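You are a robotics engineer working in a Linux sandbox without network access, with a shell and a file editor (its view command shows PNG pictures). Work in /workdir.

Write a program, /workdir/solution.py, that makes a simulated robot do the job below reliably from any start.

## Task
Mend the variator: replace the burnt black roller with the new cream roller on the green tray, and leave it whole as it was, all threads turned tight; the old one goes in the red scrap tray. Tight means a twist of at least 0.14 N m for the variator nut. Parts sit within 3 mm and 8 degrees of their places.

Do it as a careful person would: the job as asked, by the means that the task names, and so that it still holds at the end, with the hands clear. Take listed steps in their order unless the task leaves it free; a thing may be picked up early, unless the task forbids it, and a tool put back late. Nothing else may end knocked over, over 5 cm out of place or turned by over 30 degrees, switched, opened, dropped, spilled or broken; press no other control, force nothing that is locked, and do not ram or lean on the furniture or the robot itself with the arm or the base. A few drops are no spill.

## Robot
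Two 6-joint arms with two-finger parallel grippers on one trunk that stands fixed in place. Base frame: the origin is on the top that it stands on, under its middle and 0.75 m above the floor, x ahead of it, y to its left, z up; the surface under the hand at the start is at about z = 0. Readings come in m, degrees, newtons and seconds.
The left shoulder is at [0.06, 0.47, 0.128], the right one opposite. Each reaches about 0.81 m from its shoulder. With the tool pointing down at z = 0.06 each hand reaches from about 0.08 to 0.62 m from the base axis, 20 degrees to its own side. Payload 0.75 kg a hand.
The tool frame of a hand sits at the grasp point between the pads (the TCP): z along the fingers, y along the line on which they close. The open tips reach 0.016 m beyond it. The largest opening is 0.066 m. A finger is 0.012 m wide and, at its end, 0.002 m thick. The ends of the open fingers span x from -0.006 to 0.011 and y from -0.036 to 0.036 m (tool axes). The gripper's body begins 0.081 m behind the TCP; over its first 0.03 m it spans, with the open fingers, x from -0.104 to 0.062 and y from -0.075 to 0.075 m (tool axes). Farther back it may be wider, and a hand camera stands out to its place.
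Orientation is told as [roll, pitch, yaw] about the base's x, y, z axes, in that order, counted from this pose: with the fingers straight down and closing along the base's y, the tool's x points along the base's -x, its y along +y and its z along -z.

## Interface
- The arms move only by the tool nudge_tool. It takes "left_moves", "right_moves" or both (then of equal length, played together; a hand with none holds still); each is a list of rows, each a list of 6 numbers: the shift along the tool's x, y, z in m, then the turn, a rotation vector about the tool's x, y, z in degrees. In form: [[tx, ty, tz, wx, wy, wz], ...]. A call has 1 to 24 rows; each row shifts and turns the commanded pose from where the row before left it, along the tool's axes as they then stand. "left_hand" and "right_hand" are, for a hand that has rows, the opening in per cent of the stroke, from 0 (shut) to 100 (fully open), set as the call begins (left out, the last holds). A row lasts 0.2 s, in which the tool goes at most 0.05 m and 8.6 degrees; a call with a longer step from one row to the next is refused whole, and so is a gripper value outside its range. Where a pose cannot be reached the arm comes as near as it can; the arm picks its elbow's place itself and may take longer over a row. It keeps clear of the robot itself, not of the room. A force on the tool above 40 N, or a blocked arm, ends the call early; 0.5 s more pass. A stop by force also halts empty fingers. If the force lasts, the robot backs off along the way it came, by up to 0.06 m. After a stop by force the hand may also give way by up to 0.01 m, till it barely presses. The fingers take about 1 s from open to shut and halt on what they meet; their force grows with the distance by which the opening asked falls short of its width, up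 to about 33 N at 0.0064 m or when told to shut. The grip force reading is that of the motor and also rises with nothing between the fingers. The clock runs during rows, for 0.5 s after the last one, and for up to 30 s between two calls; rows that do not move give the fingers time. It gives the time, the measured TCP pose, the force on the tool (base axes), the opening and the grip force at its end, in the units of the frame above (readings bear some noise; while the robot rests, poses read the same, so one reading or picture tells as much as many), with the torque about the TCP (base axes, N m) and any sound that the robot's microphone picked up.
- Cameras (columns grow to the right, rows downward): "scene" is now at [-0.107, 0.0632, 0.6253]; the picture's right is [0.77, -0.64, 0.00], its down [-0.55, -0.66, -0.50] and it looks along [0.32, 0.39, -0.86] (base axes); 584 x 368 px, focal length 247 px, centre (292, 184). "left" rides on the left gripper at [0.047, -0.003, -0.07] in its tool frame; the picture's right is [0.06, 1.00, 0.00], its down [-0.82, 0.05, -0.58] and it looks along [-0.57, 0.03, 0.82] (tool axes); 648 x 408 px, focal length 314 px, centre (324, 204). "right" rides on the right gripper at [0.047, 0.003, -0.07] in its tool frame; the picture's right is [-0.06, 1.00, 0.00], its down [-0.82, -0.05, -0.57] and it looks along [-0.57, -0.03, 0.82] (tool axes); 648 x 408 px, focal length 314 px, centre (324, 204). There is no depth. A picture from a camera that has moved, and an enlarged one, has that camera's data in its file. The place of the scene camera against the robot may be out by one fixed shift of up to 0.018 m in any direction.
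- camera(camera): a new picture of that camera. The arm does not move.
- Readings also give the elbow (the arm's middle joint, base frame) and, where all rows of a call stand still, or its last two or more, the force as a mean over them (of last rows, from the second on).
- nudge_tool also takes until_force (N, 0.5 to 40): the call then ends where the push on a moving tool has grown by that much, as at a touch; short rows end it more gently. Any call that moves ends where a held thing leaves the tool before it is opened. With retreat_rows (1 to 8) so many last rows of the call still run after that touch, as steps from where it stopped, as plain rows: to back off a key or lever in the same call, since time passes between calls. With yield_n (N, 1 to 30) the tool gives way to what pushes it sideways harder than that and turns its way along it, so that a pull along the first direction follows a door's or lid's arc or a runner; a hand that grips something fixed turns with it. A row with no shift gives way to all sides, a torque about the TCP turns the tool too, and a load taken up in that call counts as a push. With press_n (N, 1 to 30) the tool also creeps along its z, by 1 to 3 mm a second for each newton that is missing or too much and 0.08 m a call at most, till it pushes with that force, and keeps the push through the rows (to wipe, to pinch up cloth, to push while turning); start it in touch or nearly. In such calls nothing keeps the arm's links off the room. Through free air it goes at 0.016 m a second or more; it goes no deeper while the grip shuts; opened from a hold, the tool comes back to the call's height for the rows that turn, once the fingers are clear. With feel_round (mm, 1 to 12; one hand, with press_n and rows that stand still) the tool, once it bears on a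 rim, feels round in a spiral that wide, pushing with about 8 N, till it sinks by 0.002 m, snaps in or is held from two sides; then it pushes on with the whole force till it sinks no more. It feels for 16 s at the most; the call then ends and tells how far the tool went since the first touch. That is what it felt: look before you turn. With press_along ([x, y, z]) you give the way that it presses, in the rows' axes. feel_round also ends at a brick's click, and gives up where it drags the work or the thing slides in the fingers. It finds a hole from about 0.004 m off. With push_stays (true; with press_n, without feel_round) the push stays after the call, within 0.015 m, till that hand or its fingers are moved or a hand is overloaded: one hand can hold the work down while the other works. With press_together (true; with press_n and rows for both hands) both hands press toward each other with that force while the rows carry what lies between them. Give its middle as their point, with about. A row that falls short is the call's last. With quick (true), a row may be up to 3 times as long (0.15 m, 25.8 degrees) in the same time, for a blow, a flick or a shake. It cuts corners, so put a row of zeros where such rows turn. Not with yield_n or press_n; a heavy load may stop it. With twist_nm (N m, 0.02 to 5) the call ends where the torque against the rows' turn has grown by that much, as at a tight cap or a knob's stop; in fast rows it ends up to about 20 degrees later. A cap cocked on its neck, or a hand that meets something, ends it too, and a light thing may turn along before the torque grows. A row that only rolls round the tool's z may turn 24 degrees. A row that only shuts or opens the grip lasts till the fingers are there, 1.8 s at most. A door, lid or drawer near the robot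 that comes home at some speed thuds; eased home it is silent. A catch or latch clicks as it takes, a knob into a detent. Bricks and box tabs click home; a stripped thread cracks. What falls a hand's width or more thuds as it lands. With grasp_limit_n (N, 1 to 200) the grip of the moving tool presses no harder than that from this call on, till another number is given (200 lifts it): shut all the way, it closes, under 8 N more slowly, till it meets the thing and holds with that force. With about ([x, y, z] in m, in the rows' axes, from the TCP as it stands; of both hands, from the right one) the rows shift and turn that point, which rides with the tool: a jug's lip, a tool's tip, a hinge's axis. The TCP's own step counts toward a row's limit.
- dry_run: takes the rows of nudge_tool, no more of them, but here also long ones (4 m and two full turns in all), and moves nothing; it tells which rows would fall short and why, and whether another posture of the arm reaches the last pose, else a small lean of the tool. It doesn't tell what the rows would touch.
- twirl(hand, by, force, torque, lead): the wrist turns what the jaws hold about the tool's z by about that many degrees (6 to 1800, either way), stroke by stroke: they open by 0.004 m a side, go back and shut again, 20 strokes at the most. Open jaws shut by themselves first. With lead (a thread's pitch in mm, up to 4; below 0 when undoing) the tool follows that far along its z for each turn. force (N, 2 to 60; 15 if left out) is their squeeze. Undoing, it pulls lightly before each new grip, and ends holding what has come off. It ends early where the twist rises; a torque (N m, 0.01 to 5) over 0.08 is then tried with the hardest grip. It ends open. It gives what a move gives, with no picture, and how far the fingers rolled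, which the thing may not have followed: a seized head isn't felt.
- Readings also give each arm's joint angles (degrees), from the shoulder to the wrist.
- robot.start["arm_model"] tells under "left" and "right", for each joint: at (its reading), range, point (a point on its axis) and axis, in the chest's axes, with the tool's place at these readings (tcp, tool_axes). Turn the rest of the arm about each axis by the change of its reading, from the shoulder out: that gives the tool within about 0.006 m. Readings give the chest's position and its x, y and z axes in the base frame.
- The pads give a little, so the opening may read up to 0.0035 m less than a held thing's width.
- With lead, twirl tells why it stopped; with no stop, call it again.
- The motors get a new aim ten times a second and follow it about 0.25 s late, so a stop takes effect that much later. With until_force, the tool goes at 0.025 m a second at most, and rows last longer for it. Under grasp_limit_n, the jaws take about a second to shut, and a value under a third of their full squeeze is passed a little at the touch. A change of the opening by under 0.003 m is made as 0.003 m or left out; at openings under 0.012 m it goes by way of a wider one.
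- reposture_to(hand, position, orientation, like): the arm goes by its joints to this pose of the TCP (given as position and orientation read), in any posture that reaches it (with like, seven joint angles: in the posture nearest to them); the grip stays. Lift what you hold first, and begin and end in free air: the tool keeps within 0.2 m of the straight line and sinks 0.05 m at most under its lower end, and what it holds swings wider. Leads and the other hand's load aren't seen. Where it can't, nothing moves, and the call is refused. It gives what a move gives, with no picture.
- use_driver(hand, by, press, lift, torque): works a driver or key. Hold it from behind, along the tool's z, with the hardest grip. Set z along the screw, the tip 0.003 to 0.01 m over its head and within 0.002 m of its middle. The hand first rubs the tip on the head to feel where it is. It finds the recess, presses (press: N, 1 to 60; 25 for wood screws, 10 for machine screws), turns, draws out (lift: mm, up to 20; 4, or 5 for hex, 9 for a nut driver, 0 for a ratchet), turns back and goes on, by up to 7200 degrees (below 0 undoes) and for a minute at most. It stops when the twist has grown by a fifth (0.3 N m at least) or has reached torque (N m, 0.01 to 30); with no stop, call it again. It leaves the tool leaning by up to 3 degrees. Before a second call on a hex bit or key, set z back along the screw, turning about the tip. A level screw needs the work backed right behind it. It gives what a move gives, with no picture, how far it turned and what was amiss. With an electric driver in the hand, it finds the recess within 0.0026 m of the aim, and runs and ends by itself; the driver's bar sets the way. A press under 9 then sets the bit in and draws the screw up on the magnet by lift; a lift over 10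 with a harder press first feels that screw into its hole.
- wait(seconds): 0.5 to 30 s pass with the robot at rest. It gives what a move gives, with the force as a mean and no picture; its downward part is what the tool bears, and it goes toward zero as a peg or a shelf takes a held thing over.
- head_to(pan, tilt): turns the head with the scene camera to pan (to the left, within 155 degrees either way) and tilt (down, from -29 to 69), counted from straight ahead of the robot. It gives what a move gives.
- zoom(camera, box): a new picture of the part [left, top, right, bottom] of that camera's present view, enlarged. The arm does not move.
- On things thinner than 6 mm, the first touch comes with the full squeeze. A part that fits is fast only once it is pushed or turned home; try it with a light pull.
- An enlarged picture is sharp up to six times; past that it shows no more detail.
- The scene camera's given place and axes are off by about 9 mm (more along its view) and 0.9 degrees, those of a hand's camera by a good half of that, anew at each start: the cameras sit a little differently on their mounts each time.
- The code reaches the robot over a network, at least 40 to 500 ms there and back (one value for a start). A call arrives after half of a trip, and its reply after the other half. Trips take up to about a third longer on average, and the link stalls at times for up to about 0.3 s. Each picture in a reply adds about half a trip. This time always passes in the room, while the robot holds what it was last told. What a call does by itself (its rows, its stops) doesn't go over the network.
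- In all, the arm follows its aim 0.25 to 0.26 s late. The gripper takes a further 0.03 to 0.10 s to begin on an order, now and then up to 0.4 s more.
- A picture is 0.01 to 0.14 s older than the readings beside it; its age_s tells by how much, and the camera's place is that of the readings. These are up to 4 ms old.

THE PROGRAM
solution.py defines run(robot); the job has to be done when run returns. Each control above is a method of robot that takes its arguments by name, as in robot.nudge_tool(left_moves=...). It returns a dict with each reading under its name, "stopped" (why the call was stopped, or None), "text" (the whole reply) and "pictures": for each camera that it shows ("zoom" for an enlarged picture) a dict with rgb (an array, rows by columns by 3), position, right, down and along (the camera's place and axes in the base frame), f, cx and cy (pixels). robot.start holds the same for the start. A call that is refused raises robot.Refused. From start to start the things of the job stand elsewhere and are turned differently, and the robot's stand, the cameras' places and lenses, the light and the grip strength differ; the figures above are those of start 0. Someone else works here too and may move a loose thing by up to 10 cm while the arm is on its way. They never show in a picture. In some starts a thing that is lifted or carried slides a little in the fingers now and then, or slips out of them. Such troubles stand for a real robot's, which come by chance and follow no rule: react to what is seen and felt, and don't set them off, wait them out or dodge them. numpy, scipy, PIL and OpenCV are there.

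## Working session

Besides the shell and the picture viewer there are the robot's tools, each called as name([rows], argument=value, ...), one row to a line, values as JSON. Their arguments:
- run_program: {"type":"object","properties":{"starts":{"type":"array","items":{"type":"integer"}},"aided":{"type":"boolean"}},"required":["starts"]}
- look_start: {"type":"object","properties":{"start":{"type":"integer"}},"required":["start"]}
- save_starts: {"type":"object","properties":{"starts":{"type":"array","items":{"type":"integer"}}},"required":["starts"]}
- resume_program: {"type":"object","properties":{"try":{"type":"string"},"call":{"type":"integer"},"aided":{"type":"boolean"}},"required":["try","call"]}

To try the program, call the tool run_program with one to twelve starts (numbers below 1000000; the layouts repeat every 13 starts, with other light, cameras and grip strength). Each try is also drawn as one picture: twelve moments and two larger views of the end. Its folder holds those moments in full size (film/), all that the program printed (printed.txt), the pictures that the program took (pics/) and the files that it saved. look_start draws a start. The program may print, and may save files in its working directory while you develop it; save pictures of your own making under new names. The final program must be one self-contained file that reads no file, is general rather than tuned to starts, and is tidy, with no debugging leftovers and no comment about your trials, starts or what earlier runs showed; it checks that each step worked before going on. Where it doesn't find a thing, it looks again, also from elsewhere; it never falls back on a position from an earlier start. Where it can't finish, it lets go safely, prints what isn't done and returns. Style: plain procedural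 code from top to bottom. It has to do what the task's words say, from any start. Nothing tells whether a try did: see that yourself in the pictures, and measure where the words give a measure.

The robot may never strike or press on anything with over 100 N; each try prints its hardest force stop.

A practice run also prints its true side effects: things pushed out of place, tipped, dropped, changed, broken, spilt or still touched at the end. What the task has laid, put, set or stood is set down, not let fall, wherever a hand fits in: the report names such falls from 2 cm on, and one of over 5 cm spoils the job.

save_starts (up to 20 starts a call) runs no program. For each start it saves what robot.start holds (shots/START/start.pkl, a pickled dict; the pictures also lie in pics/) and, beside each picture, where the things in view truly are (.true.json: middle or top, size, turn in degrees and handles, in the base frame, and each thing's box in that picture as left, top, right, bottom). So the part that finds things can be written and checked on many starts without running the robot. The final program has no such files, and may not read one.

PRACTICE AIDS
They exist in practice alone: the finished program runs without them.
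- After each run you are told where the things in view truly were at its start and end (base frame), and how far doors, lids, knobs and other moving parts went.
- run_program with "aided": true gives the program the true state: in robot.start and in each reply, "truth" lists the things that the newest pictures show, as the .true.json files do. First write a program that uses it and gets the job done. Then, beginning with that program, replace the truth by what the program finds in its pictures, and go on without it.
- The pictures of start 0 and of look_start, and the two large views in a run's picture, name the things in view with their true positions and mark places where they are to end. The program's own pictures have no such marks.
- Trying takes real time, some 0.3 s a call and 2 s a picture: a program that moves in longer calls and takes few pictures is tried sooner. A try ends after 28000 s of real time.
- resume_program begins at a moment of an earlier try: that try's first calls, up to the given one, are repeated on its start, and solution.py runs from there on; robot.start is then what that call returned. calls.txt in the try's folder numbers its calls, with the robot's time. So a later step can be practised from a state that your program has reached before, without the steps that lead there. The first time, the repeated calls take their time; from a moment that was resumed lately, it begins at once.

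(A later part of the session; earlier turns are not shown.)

```bash
cd /workdir && cat dev/a_head.py dev/b_geom.py dev/c_arm.py
```

```text
"""Mends the variator with the left arm: nut, collar and ramp plate come off, the burnt roller is
exchanged for the new one, and the stack goes back on and is screwed tight."""
import math

import cv2
import numpy as np
from scipy.spatial.transform import Rotation

# ---------------------------------------------------------------- sizes (m)

SHOULDER = np.array([0.06, 0.47])
POINT_DOWN = np.diag([-1.0, 1.0, -1.0])
UP = np.array([0.0, 0.0, 1.0])
TIP = 0.016                    # fingertips beyond the TCP
PAD = 0.0035                   # middle of the fingertips along the tool's x
STROKE = 0.066
# Corners of a finger's outline in the tool frame, y counted from its inner face.
FINGER = np.array([[0.00854, 0.00016, 0.01599], [-0.00144, -0.00016, 0.01506],
                   [0.01527, 0.01747, -0.02003], [-0.02376, 0.00610, -0.04492]])
TOUCH = 5.0                    # upward force (N) that is more than the joints' friction
CLEAR = 0.135                  # TCP height at which a held part passes over the variator
TIPPING = -50.0                # how far the hand can lean toward its camera just above the bench

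SHAFT_TOP, SHOULDER_TOP, PITCH = 0.089, 0.0715, 0.00175
NUT_FREE = 0.0842              # height of the nut's foot at which it leaves the thread
TIGHT = 0.26                   # twist (N m) read at the wrist, friction included
POCKET_RING, POCKET_FLOOR, WALL_TOP = 0.036, 0.030, 0.040
SEAT = {'plate': 0.050, 'collar': 0.064, 'nut': 0.0735}
TRAY_FLOOR, CHAMFER = 0.004, 0.0008
BACK = 0.42                    # x beyond which tall clutter stands on the bench
FRONT = np.array([0.03, 0.19])   # near here the hand has room to lean out toward the bench's front edge
BENCH_MIDDLE, BENCH_REACH = np.array([0.25, 0.25, 0.0]), 0.28     # the part of the bench that is searched

S = {}                         # what is known of the robot and the job during a run


class Trouble(Exception):
    """A step did not work."""

# ---------------------------------------------------------------- geometry

def pose(R=np.eye(3), t=(0, 0, 0)):
    M = np.eye(4)
    M[:3, :3], M[:3, 3] = R, t
    return M


def inverse(M):
    return pose(M[:3, :3].T, -M[:3, :3].T @ M[:3, 3])


def apply(M, P):
    return np.asarray(P) @ M[:3, :3].T + M[:3, 3]


def turn(vector):
    return Rotation.from_rotvec(vector).as_matrix()


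def turn_z(degrees):
    return turn([0, 0, math.radians(degrees)])


def turn_y(degrees):
    return turn([0, math.radians(degrees), 0])


def change(x):
    """The pose for a shift x[:3] and a rotation vector x[3:]."""
    return pose(turn(x[3:6]), x[:3])


def standing(x, y, z=0.0, yaw=0.0):
    return pose(turn_z(yaw), (x, y, z))


def yaw_of(M):
    return math.degrees(math.atan2(M[1, 0], M[0, 0]))


def lean_of(M):
    return math.degrees(math.acos(min(1.0, abs(M[2, 2]))))


def wrap(angle, period=360.0):
    return (angle + period / 2) % period - period / 2


def bearing(p):
    return math.degrees(math.atan2(p[1] - SHOULDER[1], p[0] - SHOULDER[0]))


def between(a, b):
    """The smallest rotation that takes the direction a to b."""
    axis = np.cross(a, b)
    size = np.linalg.norm(axis)
    return turn(axis / (size + 1e-12) * math.atan2(size, np.dot(a, b)))


def ring(radius, z, count, centre=(0, 0), start=0.0, end=360.0):
    """Outline samples, each a point and a tangent."""
    a = np.radians(start + (np.arange(count) + 0.5) / count * (end - start))
    points = np.c_[centre[0] + radius * np.cos(a), centre[1] + radius * np.sin(a), np.full(count, z)]
    return np.stack([points, np.c_[-np.sin(a), np.cos(a), np.zeros(count)]], 1)


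def segment(a, b, count, start=0.0, end=1.0):
    a, b = np.array(a, float), np.array(b, float)
    part = start + (np.arange(count)[:, None] + 0.5) / count * (end - start)
    return np.stack([a + part * (b - a), np.tile((b - a) / np.linalg.norm(b - a), (count, 1))], 1)


def moved(M, outline):
    return np.stack([apply(M, outline[:, 0]), outline[:, 1] @ M[:3, :3].T], 1)


def sixfold(outline):
    return np.concatenate([moved(pose(turn_z(60 * k)), outline) for k in range(6)])


def grid(*axes):
    return np.stack(np.meshgrid(*axes, indexing='ij'), -1).reshape(-1, len(axes))


def span(reach, step):
    return np.arange(-round(reach / step), round(reach / step) + 1) * step


def changes(rows):
    """Poses for rows of x, y, z and yaw in degrees."""
    M = np.tile(np.eye(4), (len(rows), 1, 1))
    M[:, :3, :3] = Rotation.from_euler('z', rows[:, 3:], degrees=True).as_matrix()
    M[:, :3, 3] = rows[:, :3]
    return M


# ---------------------------------------------------------------- outlines in pictures

def pixels(pic, P):
    return pic['f'] * P[..., :2] / np.maximum(P[..., 2:], 1e-3) + (pic['cx'], pic['cy'])


def trace(pic, M, outline):
    """Pixels and pixel normals of an outline at one pose or many poses in the camera frame."""
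    R = np.swapaxes(M[..., :3, :3], -1, -2)
    P = outline[:, 0] @ R + M[..., None, :3, 3]
    uv = pixels(pic, P)
    along = pixels(pic, P + 1e-4 * outline[:, 1] @ R) - uv
    along /= np.linalg.norm(along, axis=-1, keepdims=True) + 1e-12
    return uv, along[..., ::-1] * (1, -1)


def smoothed(pic, blur=0.7):
    if ('smooth', blur) not in pic:
        pic['smooth', blur] = cv2.GaussianBlur(20 * np.sqrt(pic['rgb'].astype(np.float32) + 8), (0, 0), blur)
    return pic['smooth', blur]


def sample(image, uv):
    """An image's values at any array of pixels."""
    count = uv.size // 2
    rows = np.resize((uv - 0.5).astype(np.float32), (count // 512 + 1, 512, 2))
    values = cv2.remap(image, rows, None, cv2.INTER_LINEAR, borderMode=cv2.BORDER_REPLICATE)
    return values.reshape((-1,) + image.shape[2:])[:count].reshape(uv.shape[:-1] + image.shape[2:])


def in_view(pic, uv):
    """Whether pixels lie in the picture and are not covered by the fingers."""
    h, w = pic['rgb'].shape[:2]
    inside = (uv > 3).all(-1) & (uv < (w - 3, h - 3)).all(-1)
    return inside & (sample(pic['covered'], uv) == 0) if 'covered' in pic else inside


def support(pic, poses, outline, blur, straight=0.0):
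    """For each pose, how much of the outline lies along edges of the picture (0 to 1).

    straight takes that share off for edges that all run one way, like the gaps between planks."""
    image = smoothed(pic, blur)
    gx, gy = (cv2.Sobel(image, cv2.CV_32F, a, 1 - a) * (0.3 * blur) for a in (1, 0))
    tensor = np.dstack([(gx * gx - gy * gy).sum(2), 2 * (gx * gy).sum(2), (gx * gx + gy * gy).sum(2)])
    scores = []
    for first in range(0, len(poses), 1000):
        uv, n = trace(pic, poses[first:first + 1000], outline)
        t = sample(tensor, uv)
        way = (n[..., 0] + 1j * n[..., 1]) ** 2
        aligned = t[..., 0] * way.real + t[..., 1] * way.imag
        across, along = (np.sqrt(np.maximum(t[..., 2] + sign * aligned, 0) / 2) for sign in (1, -1))
        edge = np.maximum(across - 1.5 * along, 0)
        seen = in_view(pic, uv)
        votes = edge / (edge + 12) * seen
        scores.append((votes.sum(1) - straight * abs((votes * way).sum(1))) / (seen.sum(1) + 0.15 * len(outline)))
    return np.concatenate(scores)


def best_pose(pic, M, outline, rows, blur):
    """The best supported of the poses that rows of x, y, z and yaw make of M."""
    poses = M @ changes(rows)
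    return poses[support(pic, poses, outline, blur).argmax()]


def edges_near(pic, uv, normal, reach):
    """The likeliest edge along each normal, and a weight for it."""
    s = np.arange(-reach - 1.5, reach + 1.51, 0.5)
    line = uv[:, None] + s[:, None] * normal[:, None]
    side = normal[:, None, ::-1] * (1, -1)
    profile = sum(sample(smoothed(pic), line + k * side) for k in (-1.5, 0, 1.5)) / 3
    slope, s = np.linalg.norm(profile[:, 2:] - profile[:, :-2], axis=2), s[2:-2]
    mid = slope[:, 1:-1]
    merit = (mid >= slope[:, :-2]) & (mid > slope[:, 2:])
    merit = merit * np.minimum(mid, 14 + 0.1 * mid) * np.exp(-(s / reach) ** 2)
    k, i = merit.argmax(1), np.arange(len(uv))
    a, b, c = slope[i, k], slope[i, k + 1], slope[i, k + 2]
    offset = s[k] + np.clip(0.25 * (a - c) / np.minimum(a - 2 * b + c, -1e-6), -0.5, 0.5)
    weight = np.clip((b - 2.5) / 6, 0, 1) * (merit.max(1) > 0) * in_view(pic, uv)
    return uv + offset[:, None] * normal, weight


def refine(views, M, freedom, reaches, pivot=(0, 0, 0)):
    """Fits a pose (in the camera frame) to the edges of views, each a picture and an outline.

    freedom tells how far each shift (m) and turn (degrees) about the pivot may be off.
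    Returns the pose and the share of the visible outline that lies on an edge."""
    freedom = np.r_[freedom[:3], np.radians(freedom[3:])]
    before, after, x = M @ pose(t=pivot), pose(t=-np.array(pivot)), np.zeros(6)
    for reach in reaches:
        found, seen = [], 0
        for pic, outline in views:
            uv, normal = trace(pic, M, outline)
            found.append((pic, outline[:, 0], normal, *edges_near(pic, uv, normal, reach)))
            seen += in_view(pic, uv).sum()

        def misses(x):
            fit = before @ change(x * freedom) @ after
            return np.concatenate([((pixels(pic, apply(fit, P)) - q) * n).sum(1) for pic, P, n, q, _ in found])

        weight, width = np.concatenate([f[4] for f in found]), max(0.5, reach / 4)
        for _ in range(5):
            miss = misses(x)
            slopes = np.stack([(misses(x + d) - miss) * 100 for d in np.eye(6) / 100], 1)
            w = weight / (1 + (miss / width) ** 2) / (3 * width) ** 2
            x = x - np.linalg.solve(slopes.T @ (slopes * w[:, None]) + np.eye(6), slopes.T @ (miss * w) + x)
        M = before @ change(x * freedom) @ after
    return M, float((weight * (np.abs(misses(x)) < 0.9)).sum() / (seen + 10))

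# ---------------------------------------------------------------- the arm

def note(reply):
    S['reply'] = reply
    R = Rotation.from_euler('xyz', reply['left_orientation'], degrees=True).as_matrix() @ POINT_DOWN
    S['read'], S['width'] = pose(R, reply['left_position']), reply['left_gripper_width']
    return reply


def lean_error(p):
    """The rotation from the read to the true hand; it swings round with the shoulder."""
    return turn_z(bearing(p)) @ S['error'] @ turn_z(-bearing(p))


def corrected(read):
    return pose(lean_error(read[:3, 3]) @ read[:3, :3], read[:3, 3] + S['rise'] * UP)


def hand():
    return corrected(S['read'])


def here():
    return hand()[:3, 3]


def hand_yaw():
    return yaw_of(hand() @ pose(POINT_DOWN))


def attitude(yaw, pitch):
    """The hand's rotation. A pitch below zero leans it toward its camera."""
    return turn_z(yaw) @ turn_y(pitch) @ POINT_DOWN


def command(p, yaw, pitch):
    """The pose to command for the hand to be at a true place and attitude."""
    return pose(lean_error(p).T @ attitude(yaw, pitch), p - S['rise'] * UP)


def play(poses, **options):
    """Sends the hand through commanded poses; False if the robot stopped on the way."""
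    for first in range(0, len(poses), 24):
        rows, path = [], [S['aim']] + poses[first:first + 24]
        for a, b in zip(path, path[1:]):
            step = inverse(a) @ b
            rows.append([*step[:3, 3].tolist(), *Rotation.from_matrix(step[:3, :3]).as_rotvec(True).tolist()])
        S['aim'] = path[-1]
        reply = note(S['robot'].nudge_tool(left_moves=rows, **options))
        if reply['stopped'] or 'out of reach' in reply['text']:
            log(S['reply'])  #D
            return False
    return True


def command_afresh():
    """Gives the command as an absolute pose, since a stop shifts it by an unknown amount."""
    S['aim'] = command(S['goal'], S['yaw'], S['pitch'])
    angles = Rotation.from_matrix(S['aim'][:3, :3] @ POINT_DOWN).as_euler('xyz', degrees=True)
    note(S['robot'].reposture_to(hand='left', position=S['aim'][:3, 3].tolist(), orientation=angles.tolist(),
                                 like=S['reply']['left_joint angles']))
    say('  AFRESH')  #D


def move(p=None, yaw=None, pitch=None, step=0.03, spin=8.0, rest=0, opening=None, heights=None, **options):
    """Moves the command along a straight line, or over it at the heights that a function gives; False if stopped.

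    The yaw counts on past a full turn."""
    old, height = np.r_[S['goal'], S['yaw'], S['pitch']], here()[2]
    new = np.r_[old[:3] if p is None else p, old[3] if yaw is None else yaw, old[4] if pitch is None else pitch]
    if opening is not None:
        options['left_hand'] = float(np.clip(100 * opening / STROKE, 0, 100))
    way = np.linspace(old, new, 100)
    if heights:
        way[1:-1, 2] = [heights(point[:3]) for point in way[1:-1]]
    pieces = np.diff(way, axis=0)
    rows = np.maximum(np.linalg.norm(pieces[:, :3], axis=1) / step, np.linalg.norm(pieces[:, 3:], axis=1) / spin)
    rows = np.r_[0, np.cumsum(rows)]
    marks = np.linspace(0, rows[-1], max(1, math.ceil(rows[-1] - 1e-6)) + 1)
    way = np.stack([np.interp(marks, rows, column) for column in way.T], 1)
    poses = [command(point[:3], *point[3:]) for point in way]
    behind = Rotation.from_matrix(S['aim'][:3, :3].T @ poses[0][:3, :3]).magnitude() > 0.002
    done = play(poses[0 if behind or spin > 8 else 1:] + poses[-1:] * rest, **options)
    if done:
        S['goal'], S['yaw'], S['pitch'] = new[:3], new[3], new[4]
    else:
        halfway = (old[3] + new[3]) / 2
        S['goal'], S['yaw'] = here(), halfway + wrap(hand_yaw() - halfway)
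        S['pitch'] = np.clip(math.degrees(math.asin(hand()[2, 0])), *sorted((old[4], new[4])))
        command_afresh()
    if abs(new[2] - old[2]) > 1e-6:
        S['sinking'] = done and not heights and here()[2] < height - 0.0005
    log(S['reply'])  #D
    check_hold()
    return done


def lose(name, last_pose):
    S['lost'][name] = last_pose
    S['loose'].pop(name, None)


def check_hold():
    name = S['held']
    if name and S['width'] < shape_of(name)['width'] - 0.006:
        S['held'] = None
        lose(name, held_pose())
        raise Trouble(f'the {name} slipped out of the fingers')


def roll(yaw, spin=22.0, **options):
    return move(yaw=yaw, spin=spin, **options)


def wrist_yaw(p, yaw, period=360.0, near=None):
    """Of the yaws that are alike, the one that the wrist can take at p and that is nearest to another."""
    near = S['yaw'] + bearing(p) - bearing(here()) if near is None else near
    choices = bearing(p) + wrap(yaw - bearing(p), period) + period * np.arange(-6, 7)
    choices = choices[np.abs(choices - bearing(p)) <= max(160, period / 2)]
    return choices[np.abs(choices - near).argmin()]


def roomy_yaw(p):
    """The yaw at p that keeps the gripper's bulky side off the arm's foot and the clutter at the back."""
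    return bearing(p) + (0 if p[0] < BACK - 0.11 else np.clip(wrap(180 - bearing(p)), -160, 160))


def travel(p, yaw=None, opening=None):
    """Goes to p at a height that clears the variator."""
    p, start = np.array(p, float), S['goal']
    yaw = S['yaw'] + bearing(p) - bearing(start) if yaw is None else yaw
    swing = yaw - S['yaw'] - bearing(p) + bearing(start)
    height, done = max(p[2], CLEAR), True
    if np.linalg.norm(p[:2] - start[:2]) > 0.012 or abs(swing) > 20:
        if start[2] < CLEAR - 0.003:
            done = move((*start[:2], CLEAR))
        if abs(swing) > 80:
            done = done and roll(S['yaw'] + swing - math.copysign(30, swing))
        if height > p[2]:
            done = done and move((*p[:2], height), yaw, opening=opening)
    if not (done and move(p, yaw, opening=opening)):
        raise Trouble('the arm was stopped on its way')


def headroom(p):
    """The TCP height at which the held part clears the shaft, the pulley or what lies on the bench at p."""
    gap = np.linalg.norm(p[:2] - S['variator'][:2, 3]) - (0.056 if S['held'] == 'plate' else 0.01)
    height = np.interp(gap, [0.02, 0.026, 0.08, 0.095], [0.128, 0.09, 0.09, 0.06])
    return height + max(shape_of(S['held'])['tips'] - 0.0125, 0)


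def carry(p, yaw):
    """Takes the held part to above p, no higher than need be, so that it cannot fall far."""
    sag = np.clip(S['goal'][2] - here()[2], 0.007, 0.02)
    if not move((*p[:2], headroom(p) + sag), yaw, step=0.02, heights=lambda point: headroom(point) + sag):
        raise Trouble('the arm was stopped on its way')


def upward_force():
    return S['reply']['left_wrist_force'][2]


def descend(p, steer=True, stride=0.02, touch=TOUCH):
    """Comes down to the height of p in ever shorter steps; False if the hand meets something before.

    The joints have play, so the hand is steered toward p only while it keeps sinking."""
    for _ in range(60):
        miss = p - here()
        if miss[2] > -0.0006:
            return True
        down = min(stride, max(-0.5 * miss[2], min(-miss[2], 0.002)))
        aside = np.clip(0.65 * miss[:2], -0.4 * down, 0.4 * down) * (steer and S['sinking'])
        top = S['goal'][2] if S['sinking'] else min(S['goal'][2], here()[2] + 0.001)
        goal = (*(S['goal'][:2] + aside), top - down)
        guard = dict(until_force=12) if down > 0.004 else {}
        if not move(goal, step=0.005, **guard) or upward_force() > touch:
            return False
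        if S['goal'][2] < here()[2] - 0.025:
            break
    S['goal'] = here()
    command_afresh()
    raise Trouble('the hand does not get down there')


def touch_down(depth, stride=0.0015):
    """Goes on straight down by depth at the most; whether the hand met something."""
    return not descend(here() - depth * UP, False, stride, np.clip(upward_force() + 3, 3, TOUCH))


def go_up(by, force=18):
    return move((*S['goal'][:2], here()[2] + by + 0.006), step=0.005, until_force=force)


def feel_in():
    """Circles under a light push until the held part drops past the edge that it rests on."""
    note(S['robot'].nudge_tool(left_moves=[[0.0] * 6] * 2, press_n=4, feel_round=2.5))
    log(S['reply'])  #D
    S['goal'] = here()
    command_afresh()
    check_hold()


def shut():
    move(opening=0, rest=4)
    return S['width']


def release(by=0.012):
    S['held'] = None
    move(opening=S['width'] + by, rest=3)


# ---------------------------------------------------------------- the hand camera

NOMINAL_MOUNT = pose(turn([-0.49031, -0.46187, 1.45964]), (0.04732, -0.00287, -0.06993))


def given_camera(pic):
    axes = np.stack([pic['right'], pic['down'], pic['along']], 1)
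    return pose(Rotation.from_matrix(axes).as_matrix(), pic['position'])


def finger_corners(width, side):
    return (FINGER + (0, width / 2, 0)) * (1, side, 1)


def finger_outline(width):
    parts = []
    for side in (-1, 1):
        near, far, back, inner = finger_corners(width, side)
        parts += [segment(near, back, 24, 0.03), segment(near, far, 8, 0.2, 0.9), segment(far, inner, 30, 0.03)]
    return np.concatenate(parts)


def cover_fingers(pic):
    covered = np.zeros(pic['rgb'].shape[:2], np.uint8)
    for side in (-1, 1):
        near, far, back, inner = pixels(pic, apply(inverse(S['mount']), finger_corners(pic['width'], side)))
        shape = [near, far, far + 3 * (inner - far), near + 4 * (back - near)]
        cv2.fillPoly(covered, [np.round(shape).astype(np.int32)], 255)
    pic['covered'] = cv2.dilate(covered, np.ones((5, 5), np.uint8))


def photo(centre=None, radius=None):
    """A picture of the hand camera; with a centre and radius in the base frame, enlarged to show that."""
    if centre is None:
        pic = dict(S['robot'].camera(camera='left')['pictures']['left'])
    else:
        w, h = S['lens']['size']
        P = apply(inverse(hand() @ S['mount']), centre)
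        size = np.array([w, h]) * np.clip(2 * radius * S['lens']['f'] / max(P[2], 0.02) / h, 0.25, 1)
        corner = np.clip(pixels(S['lens'], P) - size / 2, 0, (w, h) - size)
        box = [int(round(v)) for v in (*corner, *(corner + size))]
        pic = dict(S['robot'].zoom(camera='left', box=box)['pictures']['zoom'])
    pic['read'], pic['width'] = given_camera(pic) @ inverse(NOMINAL_MOUNT), S['width']
    cover_fingers(pic)
    keep(pic)  #D
    return pic


def camera_of(pic):
    return corrected(pic['read']) @ S['mount']


def fit_mount(pics):
    """Finds where the camera sits on the gripper from the fingers' outlines."""
    views = [({k: v for k, v in pic.items() if k != 'covered'}, finger_outline(pic['width'])) for pic in pics]
    poses = inverse(NOMINAL_MOUNT) @ changes(grid(*[span(0.011, 0.001)] * 3, [0]))
    score = sum(support(pic, poses, outline[::3], 2.0) for pic, outline in views)
    fits = []
    for _ in range(4):
        start = poses[score.argmax()]
        score[np.linalg.norm(poses[:, :3, 3] - start[:3, 3], axis=1) < 0.003] = 0
        fits.append(refine(views, start, [0.003] * 3 + [0.7] * 3, (5, 4, 3, 2, 2)))
    M, quality = max(fits, key=lambda fit: fit[1])
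    return inverse(M), quality


def level_by(pic, M):
    """Corrects the hand's lean and height by a thing seen at M whose frame stands upright on the bench."""
    seen = camera_of(pic) @ M
    swing = turn_z(bearing(pic['read'][:3, 3]))
    S['error'] = swing.T @ between(seen[:3, 2], UP) @ swing @ S['error']
    shift = -(camera_of(pic) @ M)[2, 3]
    S['rise'] += shift
    S['goal'] = S['goal'] + shift * UP
```

```bash
cd /workdir && cat dev/d_shapes.py dev/e_find.py dev/h_run.py dev/i_final.py
```

```text
# ---------------------------------------------------------------- the parts' outlines
# Each is given in the part's own frame (origin at its foot, z up) for an eye at a place in that frame.

def flank(radius, low, high, eye, count=24):
    """The sides of an upright cylinder and the near half of its foot."""
    if math.hypot(eye[0], eye[1]) < 1.1 * radius:
        return np.zeros((0, 2, 3))
    facing = math.degrees(math.atan2(eye[1], eye[0]))
    half = math.degrees(math.acos(radius / math.hypot(eye[0], eye[1])))
    ends = [turn_z(facing + side * half)[:2, 0] * radius for side in (-1, 1)]
    return np.concatenate([ring(radius, low, count // 2, start=facing - half, end=facing + half)] +
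                          [segment((*end, low), (*end, high), count // 6, 0.1, 0.9) for end in ends])


def unhidden(outline, eye, solid):
    """The part of an outline from which the way to the eye is not blocked by a solid."""
    way = eye - outline[:, 0]
    way /= np.linalg.norm(way, axis=1, keepdims=True)
    return outline[~solid(outline[:, None, 0] + way[:, None] * np.arange(0.003, 0.08, 0.002)[:, None]).any(1)]


def nut_top():
    """The hexagon and the bore, at the size that they appear to have in this run's pictures."""
    size = np.median(S['nut sizes'])
    flat = segment((0.011 * size, -0.00635, 0.013), (0.011 * size, 0.00635, 0.013), 8, 0.1, 0.9)
    return np.concatenate([sixfold(flat), ring(0.0064 * size, 0.013, 24)])


def nut_outline(eye):
    return np.concatenate([nut_top(), flank(0.0135, 0.001, 0.002, eye)[:12]])


def collar_outline(eye):
    rings = [ring(0.012, 0.009, 40), ring(0.0097, 0.009, 28), ring(0.0088, 0.008, 28)]
    return np.concatenate(rings + [flank(0.0125, 0.0007, 0.0083, eye)])


def plate_outline(eye, rim=66):
    holes = sixfold(ring(0.00475, 0.002, 16, turn_z(30)[:2, 0] * 0.038))
    return np.concatenate([ring(0.054, 0.002, rim), holes])


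def cylinder(radius, length, middle, eye, face=()):
    """A chamfered cylinder about the z of the pose middle; face gives the radii of rings on its ends."""
    x, y, z = apply(inverse(middle), eye)
    facing, half = math.degrees(math.atan2(y, x)), math.degrees(math.acos(min(1.0, radius / math.hypot(x, y))))
    sides = [turn_z(facing + side * half)[:2, 0] * radius for side in (-1, 1) if half > 45]
    parts = [segment((*side, -0.4 * length), (*side, 0.4 * length), 14) for side in sides]
    inner, outer = (radius - CHAMFER, length / 2), (radius, length / 2 - CHAMFER)
    r, h = outer if abs(z) > math.hypot(x, y) else inner
    near, far = (dict(start=facing + side - 75, end=facing + side + 75) for side in (0, 180))
    for end in (-1, 1):
        if end * z > 0.2 * math.hypot(x, y):
            parts += [ring(inner[0], end * inner[1], 16, **near), ring(r, end * h, 16, **far)]
            parts += [ring(inside, end * length / 2, 24) for inside in face]
        elif sides:
            parts.append(ring(r, end * h, 16, **near))
    return moved(middle, np.concatenate(parts))


def roller_outline(eye):
    return cylinder(0.01, 0.015, pose(turn([-math.pi / 2, 0, 0]), 0.01 * UP), eye)


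def leaning_roller(angle, **shape):
    """The shape of a roller whose axis leans from the vertical toward -x."""
    rise = 0.01 * math.sin(math.radians(angle)) + 0.0075 * math.cos(math.radians(angle))
    middle = pose(turn_y(-angle), rise * UP)
    skin = np.r_[ring(0.0082, 0.0075, 24), ring(0.01, 0, 24 if angle else 0, start=-40, end=40)][:, 0]
    return dict(shape, outline=lambda eye: cylinder(0.01, 0.015, middle, eye, (0.007, 0.0035)), radius=0.014,
                middle=rise, width=0.02, tips=rise - 0.0025, skin=apply(middle, skin))


def collar_on_edge_outline(eye):
    return cylinder(0.0125, 0.009, pose(turn_y(90), 0.0125 * UP), eye)


def upturned_nut_outline(eye):
    return np.concatenate([ring(0.0132, 0.013, 72), ring(0.0067, 0.013, 36)])


def in_nut(P):
    r, z = np.hypot(P[..., 0], P[..., 1]), P[..., 2]
    return (z > 0) & (z < 0.013) & (r < np.where(z < 0.0025, 0.0135, 0.0115))


def nut_on_side_outline(eye):
    """It rests on its flange and a flat, with its top toward x."""
    lying = pose(turn_y(103), (-0.0063, 0, 0.0136))
    corner = segment((0.011, 0.00635, 0.003), (0.011, 0.00635, 0.012), 6)
    outline = np.concatenate([nut_top()[:48], sixfold(corner), ring(0.0133, 0.0, 40), ring(0.0134, 0.0015, 40)])
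    return moved(lying, unhidden(outline, apply(inverse(lying), eye), in_nut))


def leaning_plate(angle):
    """The shape of the plate when one side of it is propped up; it faces toward x."""
    rise = 0.054 * math.sin(math.radians(angle))
    rings = np.concatenate([ring(0.054, 0.002, 90), ring(0.0135, 0.014, 30), ring(0.0097, 0.014, 24)])
    outline = moved(pose(turn_y(angle), (-rise / 6, 0, rise)), rings)
    return dict(outline=lambda eye: outline, radius=0.05, middle=rise + 0.009, period=360, width=0.028,
                tips=rise + 0.0055, ahead=PAD, tilt=angle, lean=4.0)


def in_shaft(P):
    r, z = np.hypot(P[..., 0], P[..., 1]), P[..., 2]
    return (r < 0.0065) & (z < SHAFT_TOP) | (r < 0.009) & (z < 0.072)


def in_open_pulley(P):
    r, z = np.hypot(P[..., 0], P[..., 1]), P[..., 2]
    a = np.radians(wrap(np.degrees(np.arctan2(P[..., 1], P[..., 0])), 60))
    rollers = (np.hypot(r * np.cos(a) - POCKET_RING, z - 0.04) < 0.0105) & (np.abs(r * np.sin(a)) < 0.008)
    return rollers | in_shaft(P) | (r < 0.0125) & (z < 0.047)


def shaft_tip():
    return ring(0.005, SHAFT_TOP, 32)


def open_outline(eye):
    """The variator without its plate: rim, pockets, boss and shaft."""
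    pocket = [segment((0.0225, -0.008, 0.04), (0.0225, 0.008, 0.04), 6, 0.1, 0.9)]
    for y in (-0.0108, 0.0108):
        pocket += [segment((0.024, y, 0.04), (0.0516, y, 0.04), 10, 0.1, 0.9)]
    parts = [sixfold(np.concatenate(pocket)), ring(0.056, 0.041, 70), ring(0.0596, 0.041, 90), ring(0.0125, 0.0467, 24)]
    return np.concatenate([unhidden(np.concatenate(parts), eye, in_open_pulley), shaft_tip()])


def closed_outline(eye):
    """The variator with its plate on."""
    return unhidden(moved(pose(t=SEAT['plate'] * UP), plate_outline(eye, 120)), eye, in_shaft)


# radius and middle: the ball that holds the outline; period: the turn after which the part looks the same;
# width, tips, ahead: how it is gripped (the fingertips' height over its foot, its axis along the tool's x);
# skin: points that show its colour; tilt: how far a part that has fallen over is to be tipped back;
# lean: how far it may lean beyond that; sure: the match from which a lost part counts as found.
SHAPES = {
    'open': dict(outline=open_outline, radius=0.05, middle=0.045, period=60),
    'closed': dict(outline=closed_outline, radius=0.046, middle=0.052, period=60),
    'nut': dict(outline=nut_outline, radius=0.016, middle=0.008, period=60, width=0.022, tips=0.0056, ahead=0.0),
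    'collar': dict(outline=collar_outline, radius=0.015, middle=0.005, period=0, width=0.025, tips=0.003, ahead=PAD,
                   skin=ring(0.0108, 0.009, 24)[:, 0]),
    'plate': dict(outline=plate_outline, radius=0.046, middle=0.002, period=60, width=0.028, tips=0.005, ahead=PAD,
                  lean=2.0),
    'roller': dict(outline=roller_outline, radius=0.014, middle=0.01, period=180, width=0.015, tips=0.0125, ahead=PAD,
                   skin=grid(span(0.004, 0.002), span(0.004, 0.002), [0.0195])),
    'nut upside down': dict(outline=upturned_nut_outline, radius=0.016, middle=0.01, period=0, width=0.026,
                            tips=0.005, ahead=0.0, tilt=80, sure=0.5),
    'nut on its side': dict(outline=nut_on_side_outline, radius=0.016, middle=0.013, period=360, width=0.026,
                            tips=0.009, ahead=PAD, tilt=60, sure=0.5),
    'collar on edge': dict(outline=collar_on_edge_outline, radius=0.015, middle=0.0125, period=180, width=0.025,
                           tips=0.009, ahead=PAD, tilt=50, skin=grid(span(0.003, 0.001), span(0.004, 0.002), [0.024])),
    'roller on end': leaning_roller(0, period=0, ahead=0.002, tilt=80),
    'roller steep': leaning_roller(30, period=360, ahead=PAD, tilt=50, lean=10.0, sure=0.48),
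    'roller aslant': leaning_roller(45, period=360, ahead=PAD, tilt=45, lean=10.0, sure=0.48),
    'plate askew': leaning_plate(8), 'plate aslant': leaning_plate(16), 'plate steep': leaning_plate(25),
}


def kind(name):
    return name.split()[-1]


def shape_of(name):
    """The shape of a part as it lies at present."""
    return SHAPES[S['lies'].get(name, kind(name))]


def fit(pic, name, guess, reach, rise=0.002, swing=30, lean=1.0):
    """A part's pose in the camera frame and the fit's quality. The guess (base frame) may be off by reach
    sideways, by rise in height, by swing degrees in yaw and by lean degrees."""
    shape, M = shape_of(name), inverse(camera_of(pic)) @ guess
    swing, lean = min(swing, shape['period'] / 2), max(lean, shape.get('lean', 0))
    outline = shape['outline'](inverse(M)[:3, 3])
    scale = pic['f'] / np.linalg.norm(apply(M, shape['middle'] * UP))
    step = max(4 / scale, reach / 10)
    poses = M @ changes(grid(span(reach, step), span(reach, step), span(rise, 2 * step),
                             span(swing, math.degrees(1.5 * step / shape['radius']))))
    score = support(pic, poses, outline[::max(1, len(outline) // 60)], step * scale * 0.6)
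    starts, fits = [M], []
    for _ in range(4):
        starts.append(poses[score.argmax()])
        score[np.linalg.norm(poses[:, :3, 3] - starts[-1][:3, 3], axis=1) < 2.5 * step] = 0
    freedom = [2 * step, 2 * step, max(rise, 0.001), lean, lean, 4 if shape['period'] else 0.01]
    for M in starts:
        fits.append(refine([(pic, shape['outline'](inverse(M)[:3, 3]))], M, freedom,
                           (max(7, 1.5 * step * scale), 6, 4, 3, 2, 2), shape['middle'] * UP))
    M, quality = max(fits, key=lambda found: found[1])
    fitted(pic, name, M, quality, guess)  #D
    return M, quality


def upright(name, M):
    """A part's pose, set level about its middle."""
    middle = shape_of(name)['middle'] * UP
    return standing(*(apply(M, middle) - middle), yaw_of(M))


def picture_of(name, guess, reach):
    return photo(apply(guess, shape_of(name)['middle'] * UP), shape_of(name)['radius'] + reach)


# ---------------------------------------------------------------- finding by colour

def tint(colours, channel):
    """How far red (0), green (1) or blue (2) stands out from the other two."""
    colours = colours.astype(np.float32)
    return (colours[..., channel] - np.delete(colours, channel, -1).max(-1)) / (colours.max(-1) + 20)


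def is_tray(colours, colour):
    return tint(colours, 0) > 0.36 if colour == 'red' else tint(colours, 1) > 0.1


def from_above(pic, camera, centre, reach, step):
    """A square of the bench: its points, their colours, and whether they are in view."""
    axis = span(reach, step)
    points = (centre + grid(axis, axis, [0])).reshape(len(axis), len(axis), 3)
    uv = pixels(pic, apply(inverse(camera), points))
    return points, sample(pic['rgb'], uv), in_view(pic, uv)


def find_tray(pic, camera, colour, centre, reach):
    """The pose of the red or the green tray within reach of a place, or None."""
    points, colours, seen = from_above(pic, camera, np.array([*centre[:2], 0.012]), reach + 0.07, 0.002)
    votes = (np.where(is_tray(colours, colour), 1, -1) * seen).astype(np.float32)
    patch, best, tray = grid(span(0.07, 0.002), span(0.07, 0.002), [0]), 0.0, None
    for yaw in range(0, 90, 10):
        size = np.abs(patch @ turn_z(yaw)).max(1).reshape(71, 71)
        kernel = np.select([size < 0.040, size < 0.052], [1.0, -1.0])
        score = cv2.filter2D(votes, -1, kernel / np.abs(kernel).sum(), borderType=cv2.BORDER_CONSTANT)
        if score.max() > best:
            best, tray = score.max(), standing(*points.reshape(-1, 3)[score.argmax(), :2], TRAY_FLOOR, yaw)
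    say('  TRAY', colour, '%.2f' % best, tray is not None and mm(tray[:3, 3])); S['score'] = best  #D
    return tray if best > 0.28 else None


def find_stand(pic, camera, yaw):
    """Where the variator stands, told by the near side of its blue foot, or None."""
    spots = grid(span(BENCH_REACH, 0.003), span(BENCH_REACH, 0.003), [0]) + BENCH_MIDDLE
    facing = np.degrees(np.arctan2(camera[1, 3] - spots[:, 1], camera[0, 3] - spots[:, 0]))
    poses = inverse(camera) @ changes(np.c_[spots, facing])

    def blue(radius, z):
        arc = ring(radius, z, 16, start=-70, end=70)[:, 0]
        uv = pixels(pic, arc @ np.swapaxes(poses[:, :3, :3], 1, 2) + poses[:, None, :3, 3])
        return np.clip(tint(sample(pic['rgb'], uv), 2), 0, 0.2).mean(1)

    score = blue(0.059, 0.013) - blue(0.07, 0.0)
    say('  STAND %.2f' % score.max(), mm(spots[score.argmax()])); S['score'] = score; S['spots'] = spots  #D
    return standing(*spots[score.argmax()], yaw) if score.max() > 0.065 else None

# ---------------------------------------------------------------- the job

def begin(robot):
    S.clear()
    S.update(robot=robot, error=np.eye(3), rise=0.0, mount=NOMINAL_MOUNT, calibrated=False, variator=pose(),
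             sinking=False, held=None, off=set(), loose={}, lost={}, lies={}, turned={}, taken=[], mistaken=[], pocket=None)
    S['nut sizes'], S['scene offset'], S['head'] = [0.987], np.zeros(3), robot.start['head pan, tilt']
    pic = note(robot.start)['pictures']['left']
    S['lens'] = dict(f=pic['f'], cx=pic['cx'], cy=pic['cy'], size=pic['rgb'].shape[1::-1])
    S.update(aim=S['read'], goal=here(), yaw=hand_yaw(), pitch=0.0, home=(here(), hand_yaw()))


def back_off():
    travel(*S['home'])


def draw_back():
    if not S['held'] and S['width'] < 0.05:
        release(0.008)
    if here()[2] < CLEAR:
        go_up(CLEAR - here()[2])
    if S['pitch']:
        move(pitch=0)


def recover():
    """After a trouble: empties the hand, finds what is lost or has moved, and clears strays off the variator."""
    draw_back()
    if not S['lost']:
        get_bearings()
    for name in list(S['lost']):
        search(name)
    for name, M in list(S['loose'].items()):
        if name in SEAT and (on_variator(M[:3, 3], shape_of(name)['radius']) or 'tilt' in shape_of(name)):
            fetch(name)
            park()


def attempt(what, step):
    for tried in range(7):
        try:
            if tried:
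                recover()
            command_afresh()
            step()
            return True
        except (Trouble, S['robot'].Refused) as trouble:
            print(f'Could not {what} yet: {trouble}')
            say('TROUBLE', what, trouble); parts(); scene_picture(); photo(); mark(f'{what}!{tried}')  #D
    return False


def give_up():
    """Leaves nothing in the hand, and the hand clear."""
    for step in (draw_back, lambda: S['held'] and park(), draw_back, back_off):
        try:
            step()
        except (Trouble, S['robot'].Refused) as trouble:
            print(f'While stopping: {trouble}')


STEPS = [
    ('find the variator', get_bearings),
    ('take off the nut', lambda: take_off('nut')),
    ('take off the collar', lambda: take_off('collar')),
    ('take off the ramp plate', lambda: take_off('plate')),
    ('put the burnt roller in the scrap tray', scrap_old_roller),
    ('fit the new roller', fit_new_roller),
    ('put on the ramp plate', lambda: put_on('plate')),
    ('put on the collar', lambda: put_on('collar')),
    ('screw on the nut', put_on_nut),
    ('check the scrap tray', scrap_old_roller),
    ('back off', back_off),
]

def run(robot):
    begin(robot)
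    for k, (what, step) in enumerate(STEPS):
        if not attempt(what, step):
            give_up()
            print('Not done: ' + '; '.join(what for what, _ in STEPS[k:]))
            return
    print('The variator is mended and the burnt roller lies in the scrap tray.')
```

```bash
cd /workdir && cat dev/dbg.py dev/z_dev.py dev/x10.py dev/mk.sh dev/mk.py dev/final.sh dev/L dev/tro.py dev/sub.py dev/showfit.py dev/ld.py
```

```text
# ---- development helpers
import pickle, time, base64, zlib, copy, traceback
LOGF = open('log.txt', 'w')
KEPT = []
MARKS = {}
CALLS = [0]
class Counted:
    def __init__(self, robot):
        self._r = robot
        self.start, self.Refused = robot.start, robot.Refused
    def __getattr__(self, name):
        f = getattr(self._r, name)
        def g(*a, **k):
            CALLS[0] += 1
            r = f(*a, **k)
            if 'truth' in r: TRUTH[:] = r['truth']
            return r
        return g
TRUTH = []
def say(*a):
    print(*a, file=LOGF, flush=True)
def mm(v):
    return np.round(np.asarray(v) * 1000, 1).tolist()
def extra(r):
    return [l[:400] for l in r['text'].split('\n') if not l.startswith(('left_', 'right_', 'chest', 'head', 'clock', 'left joints'))]
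MOVES = []
def log(r):
    MOVES.append(dict(clock=r['clock'], aim=S['aim'], read=S['read'], q=r['left_joint angles'], F=r['left_wrist_force'], T=r['left_wrist_torque'], stopped=r['stopped']))
    say('  #%d t=%.1f' % (CALLS[0], r['clock']), 'at', mm(here()), 'slack', mm(S['goal'] - here()), 'yaw %.1f/%.1f' % (S['yaw'], wrap(yaw_of(hand() @ pose(POINT_DOWN)) - S['yaw'])), 'lean %.1f' % lean_of(hand()), 'F', r['left_wrist_force'], 'Tz', r['left_wrist_torque'][2], 'w', r['left_gripper_width'], r['left_grip_force'], *extra(r))
def keep(pic):
    pic['index'] = len(KEPT)
    KEPT.append(dict({k: v for k, v in pic.items() if k != 'covered'}, state={k: S[k] for k in ('error', 'rise', 'mount')}, clock=S['reply']['clock'], truth=list(TRUTH), call=CALLS[0]))
    say('  PIC', pic['index'], '#%d' % CALLS[0])
def plain(v):
        return {k: plain(x) for k, x in v.items() if not isinstance(k, tuple) and k not in ('robot', 'pictures', 'truth')}
    return v
def mark(name):
    MARKS[name] = (CALLS[0], copy.deepcopy(plain(S)))
    say('MARK', name, CALLS[0])
def dump():
    pickle.dump(MOVES, open('moves.pkl', 'wb'))
    pickle.dump(KEPT, open('kept.pkl', 'wb'))
    pickle.dump(MARKS, open('marks.pkl', 'wb'))
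def restore(robot):
    if not RESUME:
        return None
    name, CALLS[0], state = pickle.loads(zlib.decompress(base64.b64decode(RESUME)))
    S.clear(); S.update(dict(lies={}, turned={}, pitch=0.0, mistaken=[], pocket=None), **state, robot=robot)
    if 'half shade' in S: S['cream'] = S['half shade'] / 0.41
    TRUTH[:] = robot.start.get('truth', [])
    if 'left_position' in robot.start:
        note(robot.start)
    return name
def truth(name):
    for t in TRUTH:
        if t['name'] == name:
            return t
def parts(*keys):
    keys = keys or ('variator', 'roller', 'ramp', 'collar')
    say('   TRUTH', *['%s %s %s %s;' % (t['name'].replace('variator ', '').split(' on ')[0], mm(t['centre']), t['yaw'], t['tilt']) for t in TRUTH if any(k in t['name'] for k in keys)])
FITS = []
def fitted(pic, name, M, q, guess):
    W = camera_of(pic) @ M
    FITS.append(dict(pic=pic['index'], name=name, M=M, q=q, guess=guess, way=S['lies'].get(name, kind(name))))
    say('  FIT', name, mm(W[:3, 3]), 'off', mm(W[:3, 3] - guess[:3, 3]), 'yaw %.1f lean %.1f q %.2f' % (yaw_of(W), lean_of(W), q))
def run(robot):
    robot = Counted(robot)
    try:
        name = restore(robot)
        if not name:
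            begin(robot)
        else:
            command_afresh()
            if '!' in name:
                name = name.split('!')[0]
                S['first'] = True
        names = [n for n, _ in STEPS]
        for what, step in STEPS[names.index(name) if name else 0:]:
            mark(what)
            if not attempt(what, lambda: (S.pop('first', 0) and (recover(), command_afresh()), step())):
                print('GAVE UP'); say('GAVE UP'); give_up(); break
        else:
            print('DONE')
    except Exception:
        say(traceback.format_exc()); print('FAILED', traceback.format_exc()[-300:])
    finally:
        dump(); pickle.dump(FITS, open('fits.pkl', 'wb'))
# drops held parts on purpose (development only)
import random, hashlib
DROP = dict(rng=None, since=None, done=set(), at=None)
CHANCE = dict({'nut': 0.3, 'collar': 0.4, 'plate': 0.3, 'old roller': 0.6, 'new roller': 0.6})
_play = play
def play(poses, **options):
    if not S['held']:
        return _play(poses, **options)
    if DROP['rng'] is None:
        DROP['rng'] = random.Random(int(S['variator'][0, 3] * 1e9) + SALT)
    rng, name = DROP['rng'], S['held']
    key = (name, list(MARKS)[-1])
    if name and key not in DROP['done'] and 'left_hand' not in options:
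        if DROP['since'] != key:
            DROP['since'] = key
            DROP['at'] = S['reply']['clock'] + (rng.uniform(1.0, 11) if rng.random() < CHANCE[name] else 1e9)
        rows = (DROP['at'] - S['reply']['clock']) / 0.2
        if rows < len(poses) + 3:
            DROP['done'].add(key)
            k = int(np.clip(rows - 2, 0, len(poses) - 1))
            if k and not _play(poses[:k], **options):
                return False
            say('DROP', name, mm(held_pose()[:3, 3]), 'axis', mm(on_axis(0)))
            ok = _play(poses[k:], left_hand=100 * (S['width'] + 0.006) / STROKE, **options)
            _play([S['aim']] * 4, left_hand=0)
            parts()
            return ok
    return _play(poses, **options)
SALT = 0
#!/bin/bash
cd /workdir; python dev/mk.py a_head b_geom c_arm d_shapes e_find f_job h_run dbg z_dev "$@" && python -c "import ast;ast.parse(open('solution.py').read())"
"""mk.py files... [-r run mark]: builds solution.py"""
import sys, pickle, zlib, base64
a = sys.argv[1:]; res = None
if '-r' in a:
    i = a.index('-r'); run, name = a[i + 1:i + 3]; a = a[:i]
    n, st = pickle.load(open(f'/workdir/runs/{run}/marks.pkl', 'rb'))[name]
    res = base64.b64encode(zlib.compress(pickle.dumps((name, n, st)))).decode()
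    print('resume', run, 'call', n, 'size', len(res))
src = ''.join(open(f'/workdir/dev/{f}.py').read() + '\n' for f in a)
open('/workdir/solution.py', 'w').write(src + f'\nRESUME = {res!r}\n')
#!/bin/bash
# builds the clean program
cd /workdir/dev; cat a_head.py b_geom.py c_arm.py d_shapes.py e_find.py f_job.py h_run.py i_final.py | grep -v '#D$' > /tmp/clean.py
python - <<'PY'
import re, ast
s=open('/tmp/clean.py').read()
s=re.sub(r'\n*\n(# -{20,}[^\n]*\n)', r'\n\n\n\1', s)
s=re.sub(r'\n+\n(def run)', r'\n\n\n\1', s)
s=re.sub(r'\n{4,}', '\n\n\n', s).replace('Rotation\n\n\n# ---','Rotation\n\n# ---').rstrip('\n')+'\n'
ast.parse(s); open('/workdir/solution.py','w').write(s)
print(s.count('\n'),'lines; longest',max(map(len,s.split('\n'))))
PY
#!/bin/bash
# L run width [from-pattern] [to-pattern]
f=/workdir/runs/$1/log.txt
if [ -n "$3" ]; then sed -n "/$3/,/${4:-ZZZZ}/p" $f; else cat $f; fi | sed 's/(left hand): the force on the tool changed by as much as was asked; the commanded pose now lies on the row.s line, as far along as the tool got/UF/; s/; the commanded pose now lies on the row.s line, as far along as the tool got//; s/ lean / l/; s/ yaw / y/; s/slack/sl/; s/, /,/g; s/^  *//' | cut -c1-${2:-200}
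import sys,re,glob
for d in sorted(sum((glob.glob(f'/workdir/runs/{a}*') for a in sys.argv[1:]),[])):
    try: L=open(d+'/log.txt').read().split('\n')
    except FileNotFoundError: continue
    prev=None; print('==',d.split('/')[-1], 'GAVE UP' if 'GAVE UP' in L else 'CRASH' if any('Traceback' in l for l in L) else '')
    last=''
    for a,b in zip(L,L[1:]):
        if a.startswith('  #'): last=a
        if a.startswith('DROP'): print('  ',a)
        if a.startswith('TROUBLE'):
            k='ramp plate' if 'plate' in a else 'nut' if 'nut' in a else 'burnt black roller' if 'old' in a or 'burnt' in a else 'collar' if 'collar' in a else 'cream roller'
            o=(a[8:], re.findall(k+r' (\[[^;]*);',b)[-1:])
            if o!=prev: print('  ',*o, 'hand', re.findall(r'at (\[[^]]*\])',last))
            prev=o
import os
def _p(f): return f if os.path.exists(f) else f'/workdir/dev/{f}.py'
def sub(f, *pairs):
    f=_p(f); s=open(f).read()
    for a,b in zip(pairs[::2],pairs[1::2]):
        assert s.count(a) == 1, (f, s.count(a), a)
        s=s.replace(a,b)
    open(f,'w').write(s)
def cut(f, start, end, new):
    f=_p(f); s=open(f).read(); a=s.index(start); b=s.index(end, a) if end else len(s)
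    open(f,'w').write(s[:a]+new+s[b:])
# python dev/showfit.py RUN minq name [first pic] [last pic]
exec(open('/workdir/dev/ld.py').read())
run=sys.argv[1]; K=kept(run); F=pickle.load(open(f'/workdir/runs/{run}/fits.pkl','rb'))
S['nut sizes']=[0.987]
ims=[]
for f in F:
    if f['q']>=float(sys.argv[2]) and sys.argv[3] in f['name'] and int(sys.argv[4])<=f['pic']<=int(sys.argv[5]):
        p=use(K[f['pic']]); sh=SHAPES[f.get('way',f['name'].split()[-1])]
        ims.append(overlay(p,[(f['M'],sh['outline'](inverse(f['M'])[:3,3]))],0.65,'%d %s %.2f'%(f['pic'],f.get('way',''),f['q'])))
sheet(ims[:12],3,'/tmp/s.png'); print(len(ims))
"""loads the final-program parts into this namespace for offline use"""
import pickle, json, sys, time
for _f in ('a_head', 'b_geom', 'c_arm', 'd_shapes', 'e_find'):
    try: exec(open(f'/workdir/dev/{_f}.py').read())
    except FileNotFoundError: pass
from PIL import Image
def log(r): pass
def say(*a): pass
def keep(p): pass
def fitted(*a): pass
def mm(v): return np.round(np.asarray(v) * 1000, 1).tolist()
def start(n): return pickle.load(open(f'/workdir/shots/{n}/start.pkl', 'rb'))
def true(n, cam='scene'): return {t['name']: t for t in json.load(open(f'/workdir/shots/{n}/pics/000_{cam}.true.json'))['things']}
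def kept(run): return pickle.load(open(f'/workdir/runs/{run}/kept.pkl', 'rb'))
def use(pic):
    S.update(pic['state'])
    if 'read' in pic: cover_fingers(pic)
    return pic
def tr(pic, name): return [t for t in pic['truth'] if t['name'] == name]
def sheet(ims, cols, out):
    w = max(i.shape[1] for i in ims); h = max(i.shape[0] for i in ims)
    M = np.zeros(((len(ims) + cols - 1) // cols * h, cols * w, 3), np.uint8)
    for k, i in enumerate(ims):
        if i.ndim == 2: i = np.dstack([i] * 3)
        M[k // cols * h:k // cols * h + i.shape[0], k % cols * w:k % cols * w + i.shape[1]] = i
    Image.fromarray(M).save(out)
def draw(pic, uvs, scale=1, text=None):
    im = cv2.resize(np.ascontiguousarray(pic['rgb']), None, fx=scale, fy=scale, interpolation=cv2.INTER_AREA if scale < 1 else cv2.INTER_CUBIC)
    for uv, col in zip(uvs, [(0, 255, 0), (255, 255, 0), (255, 0, 255), (0, 255, 255)] * 9):
        for u, v in uv:
            if abs(u) < 5000 and abs(v) < 5000: cv2.circle(im, (int(round(u * scale * 16 - 8)), int(round(v * scale * 16 - 8))), 12, col, -1, cv2.LINE_AA, 4)
    if text: cv2.putText(im, text, (2, 12), 0, 0.45, (255, 255, 0), 1, cv2.LINE_AA)
    return im
def overlay(pic, items, scale=1, text=None): return draw(pic, [trace(pic, M, o)[0] for M, o in items], scale, text)
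```

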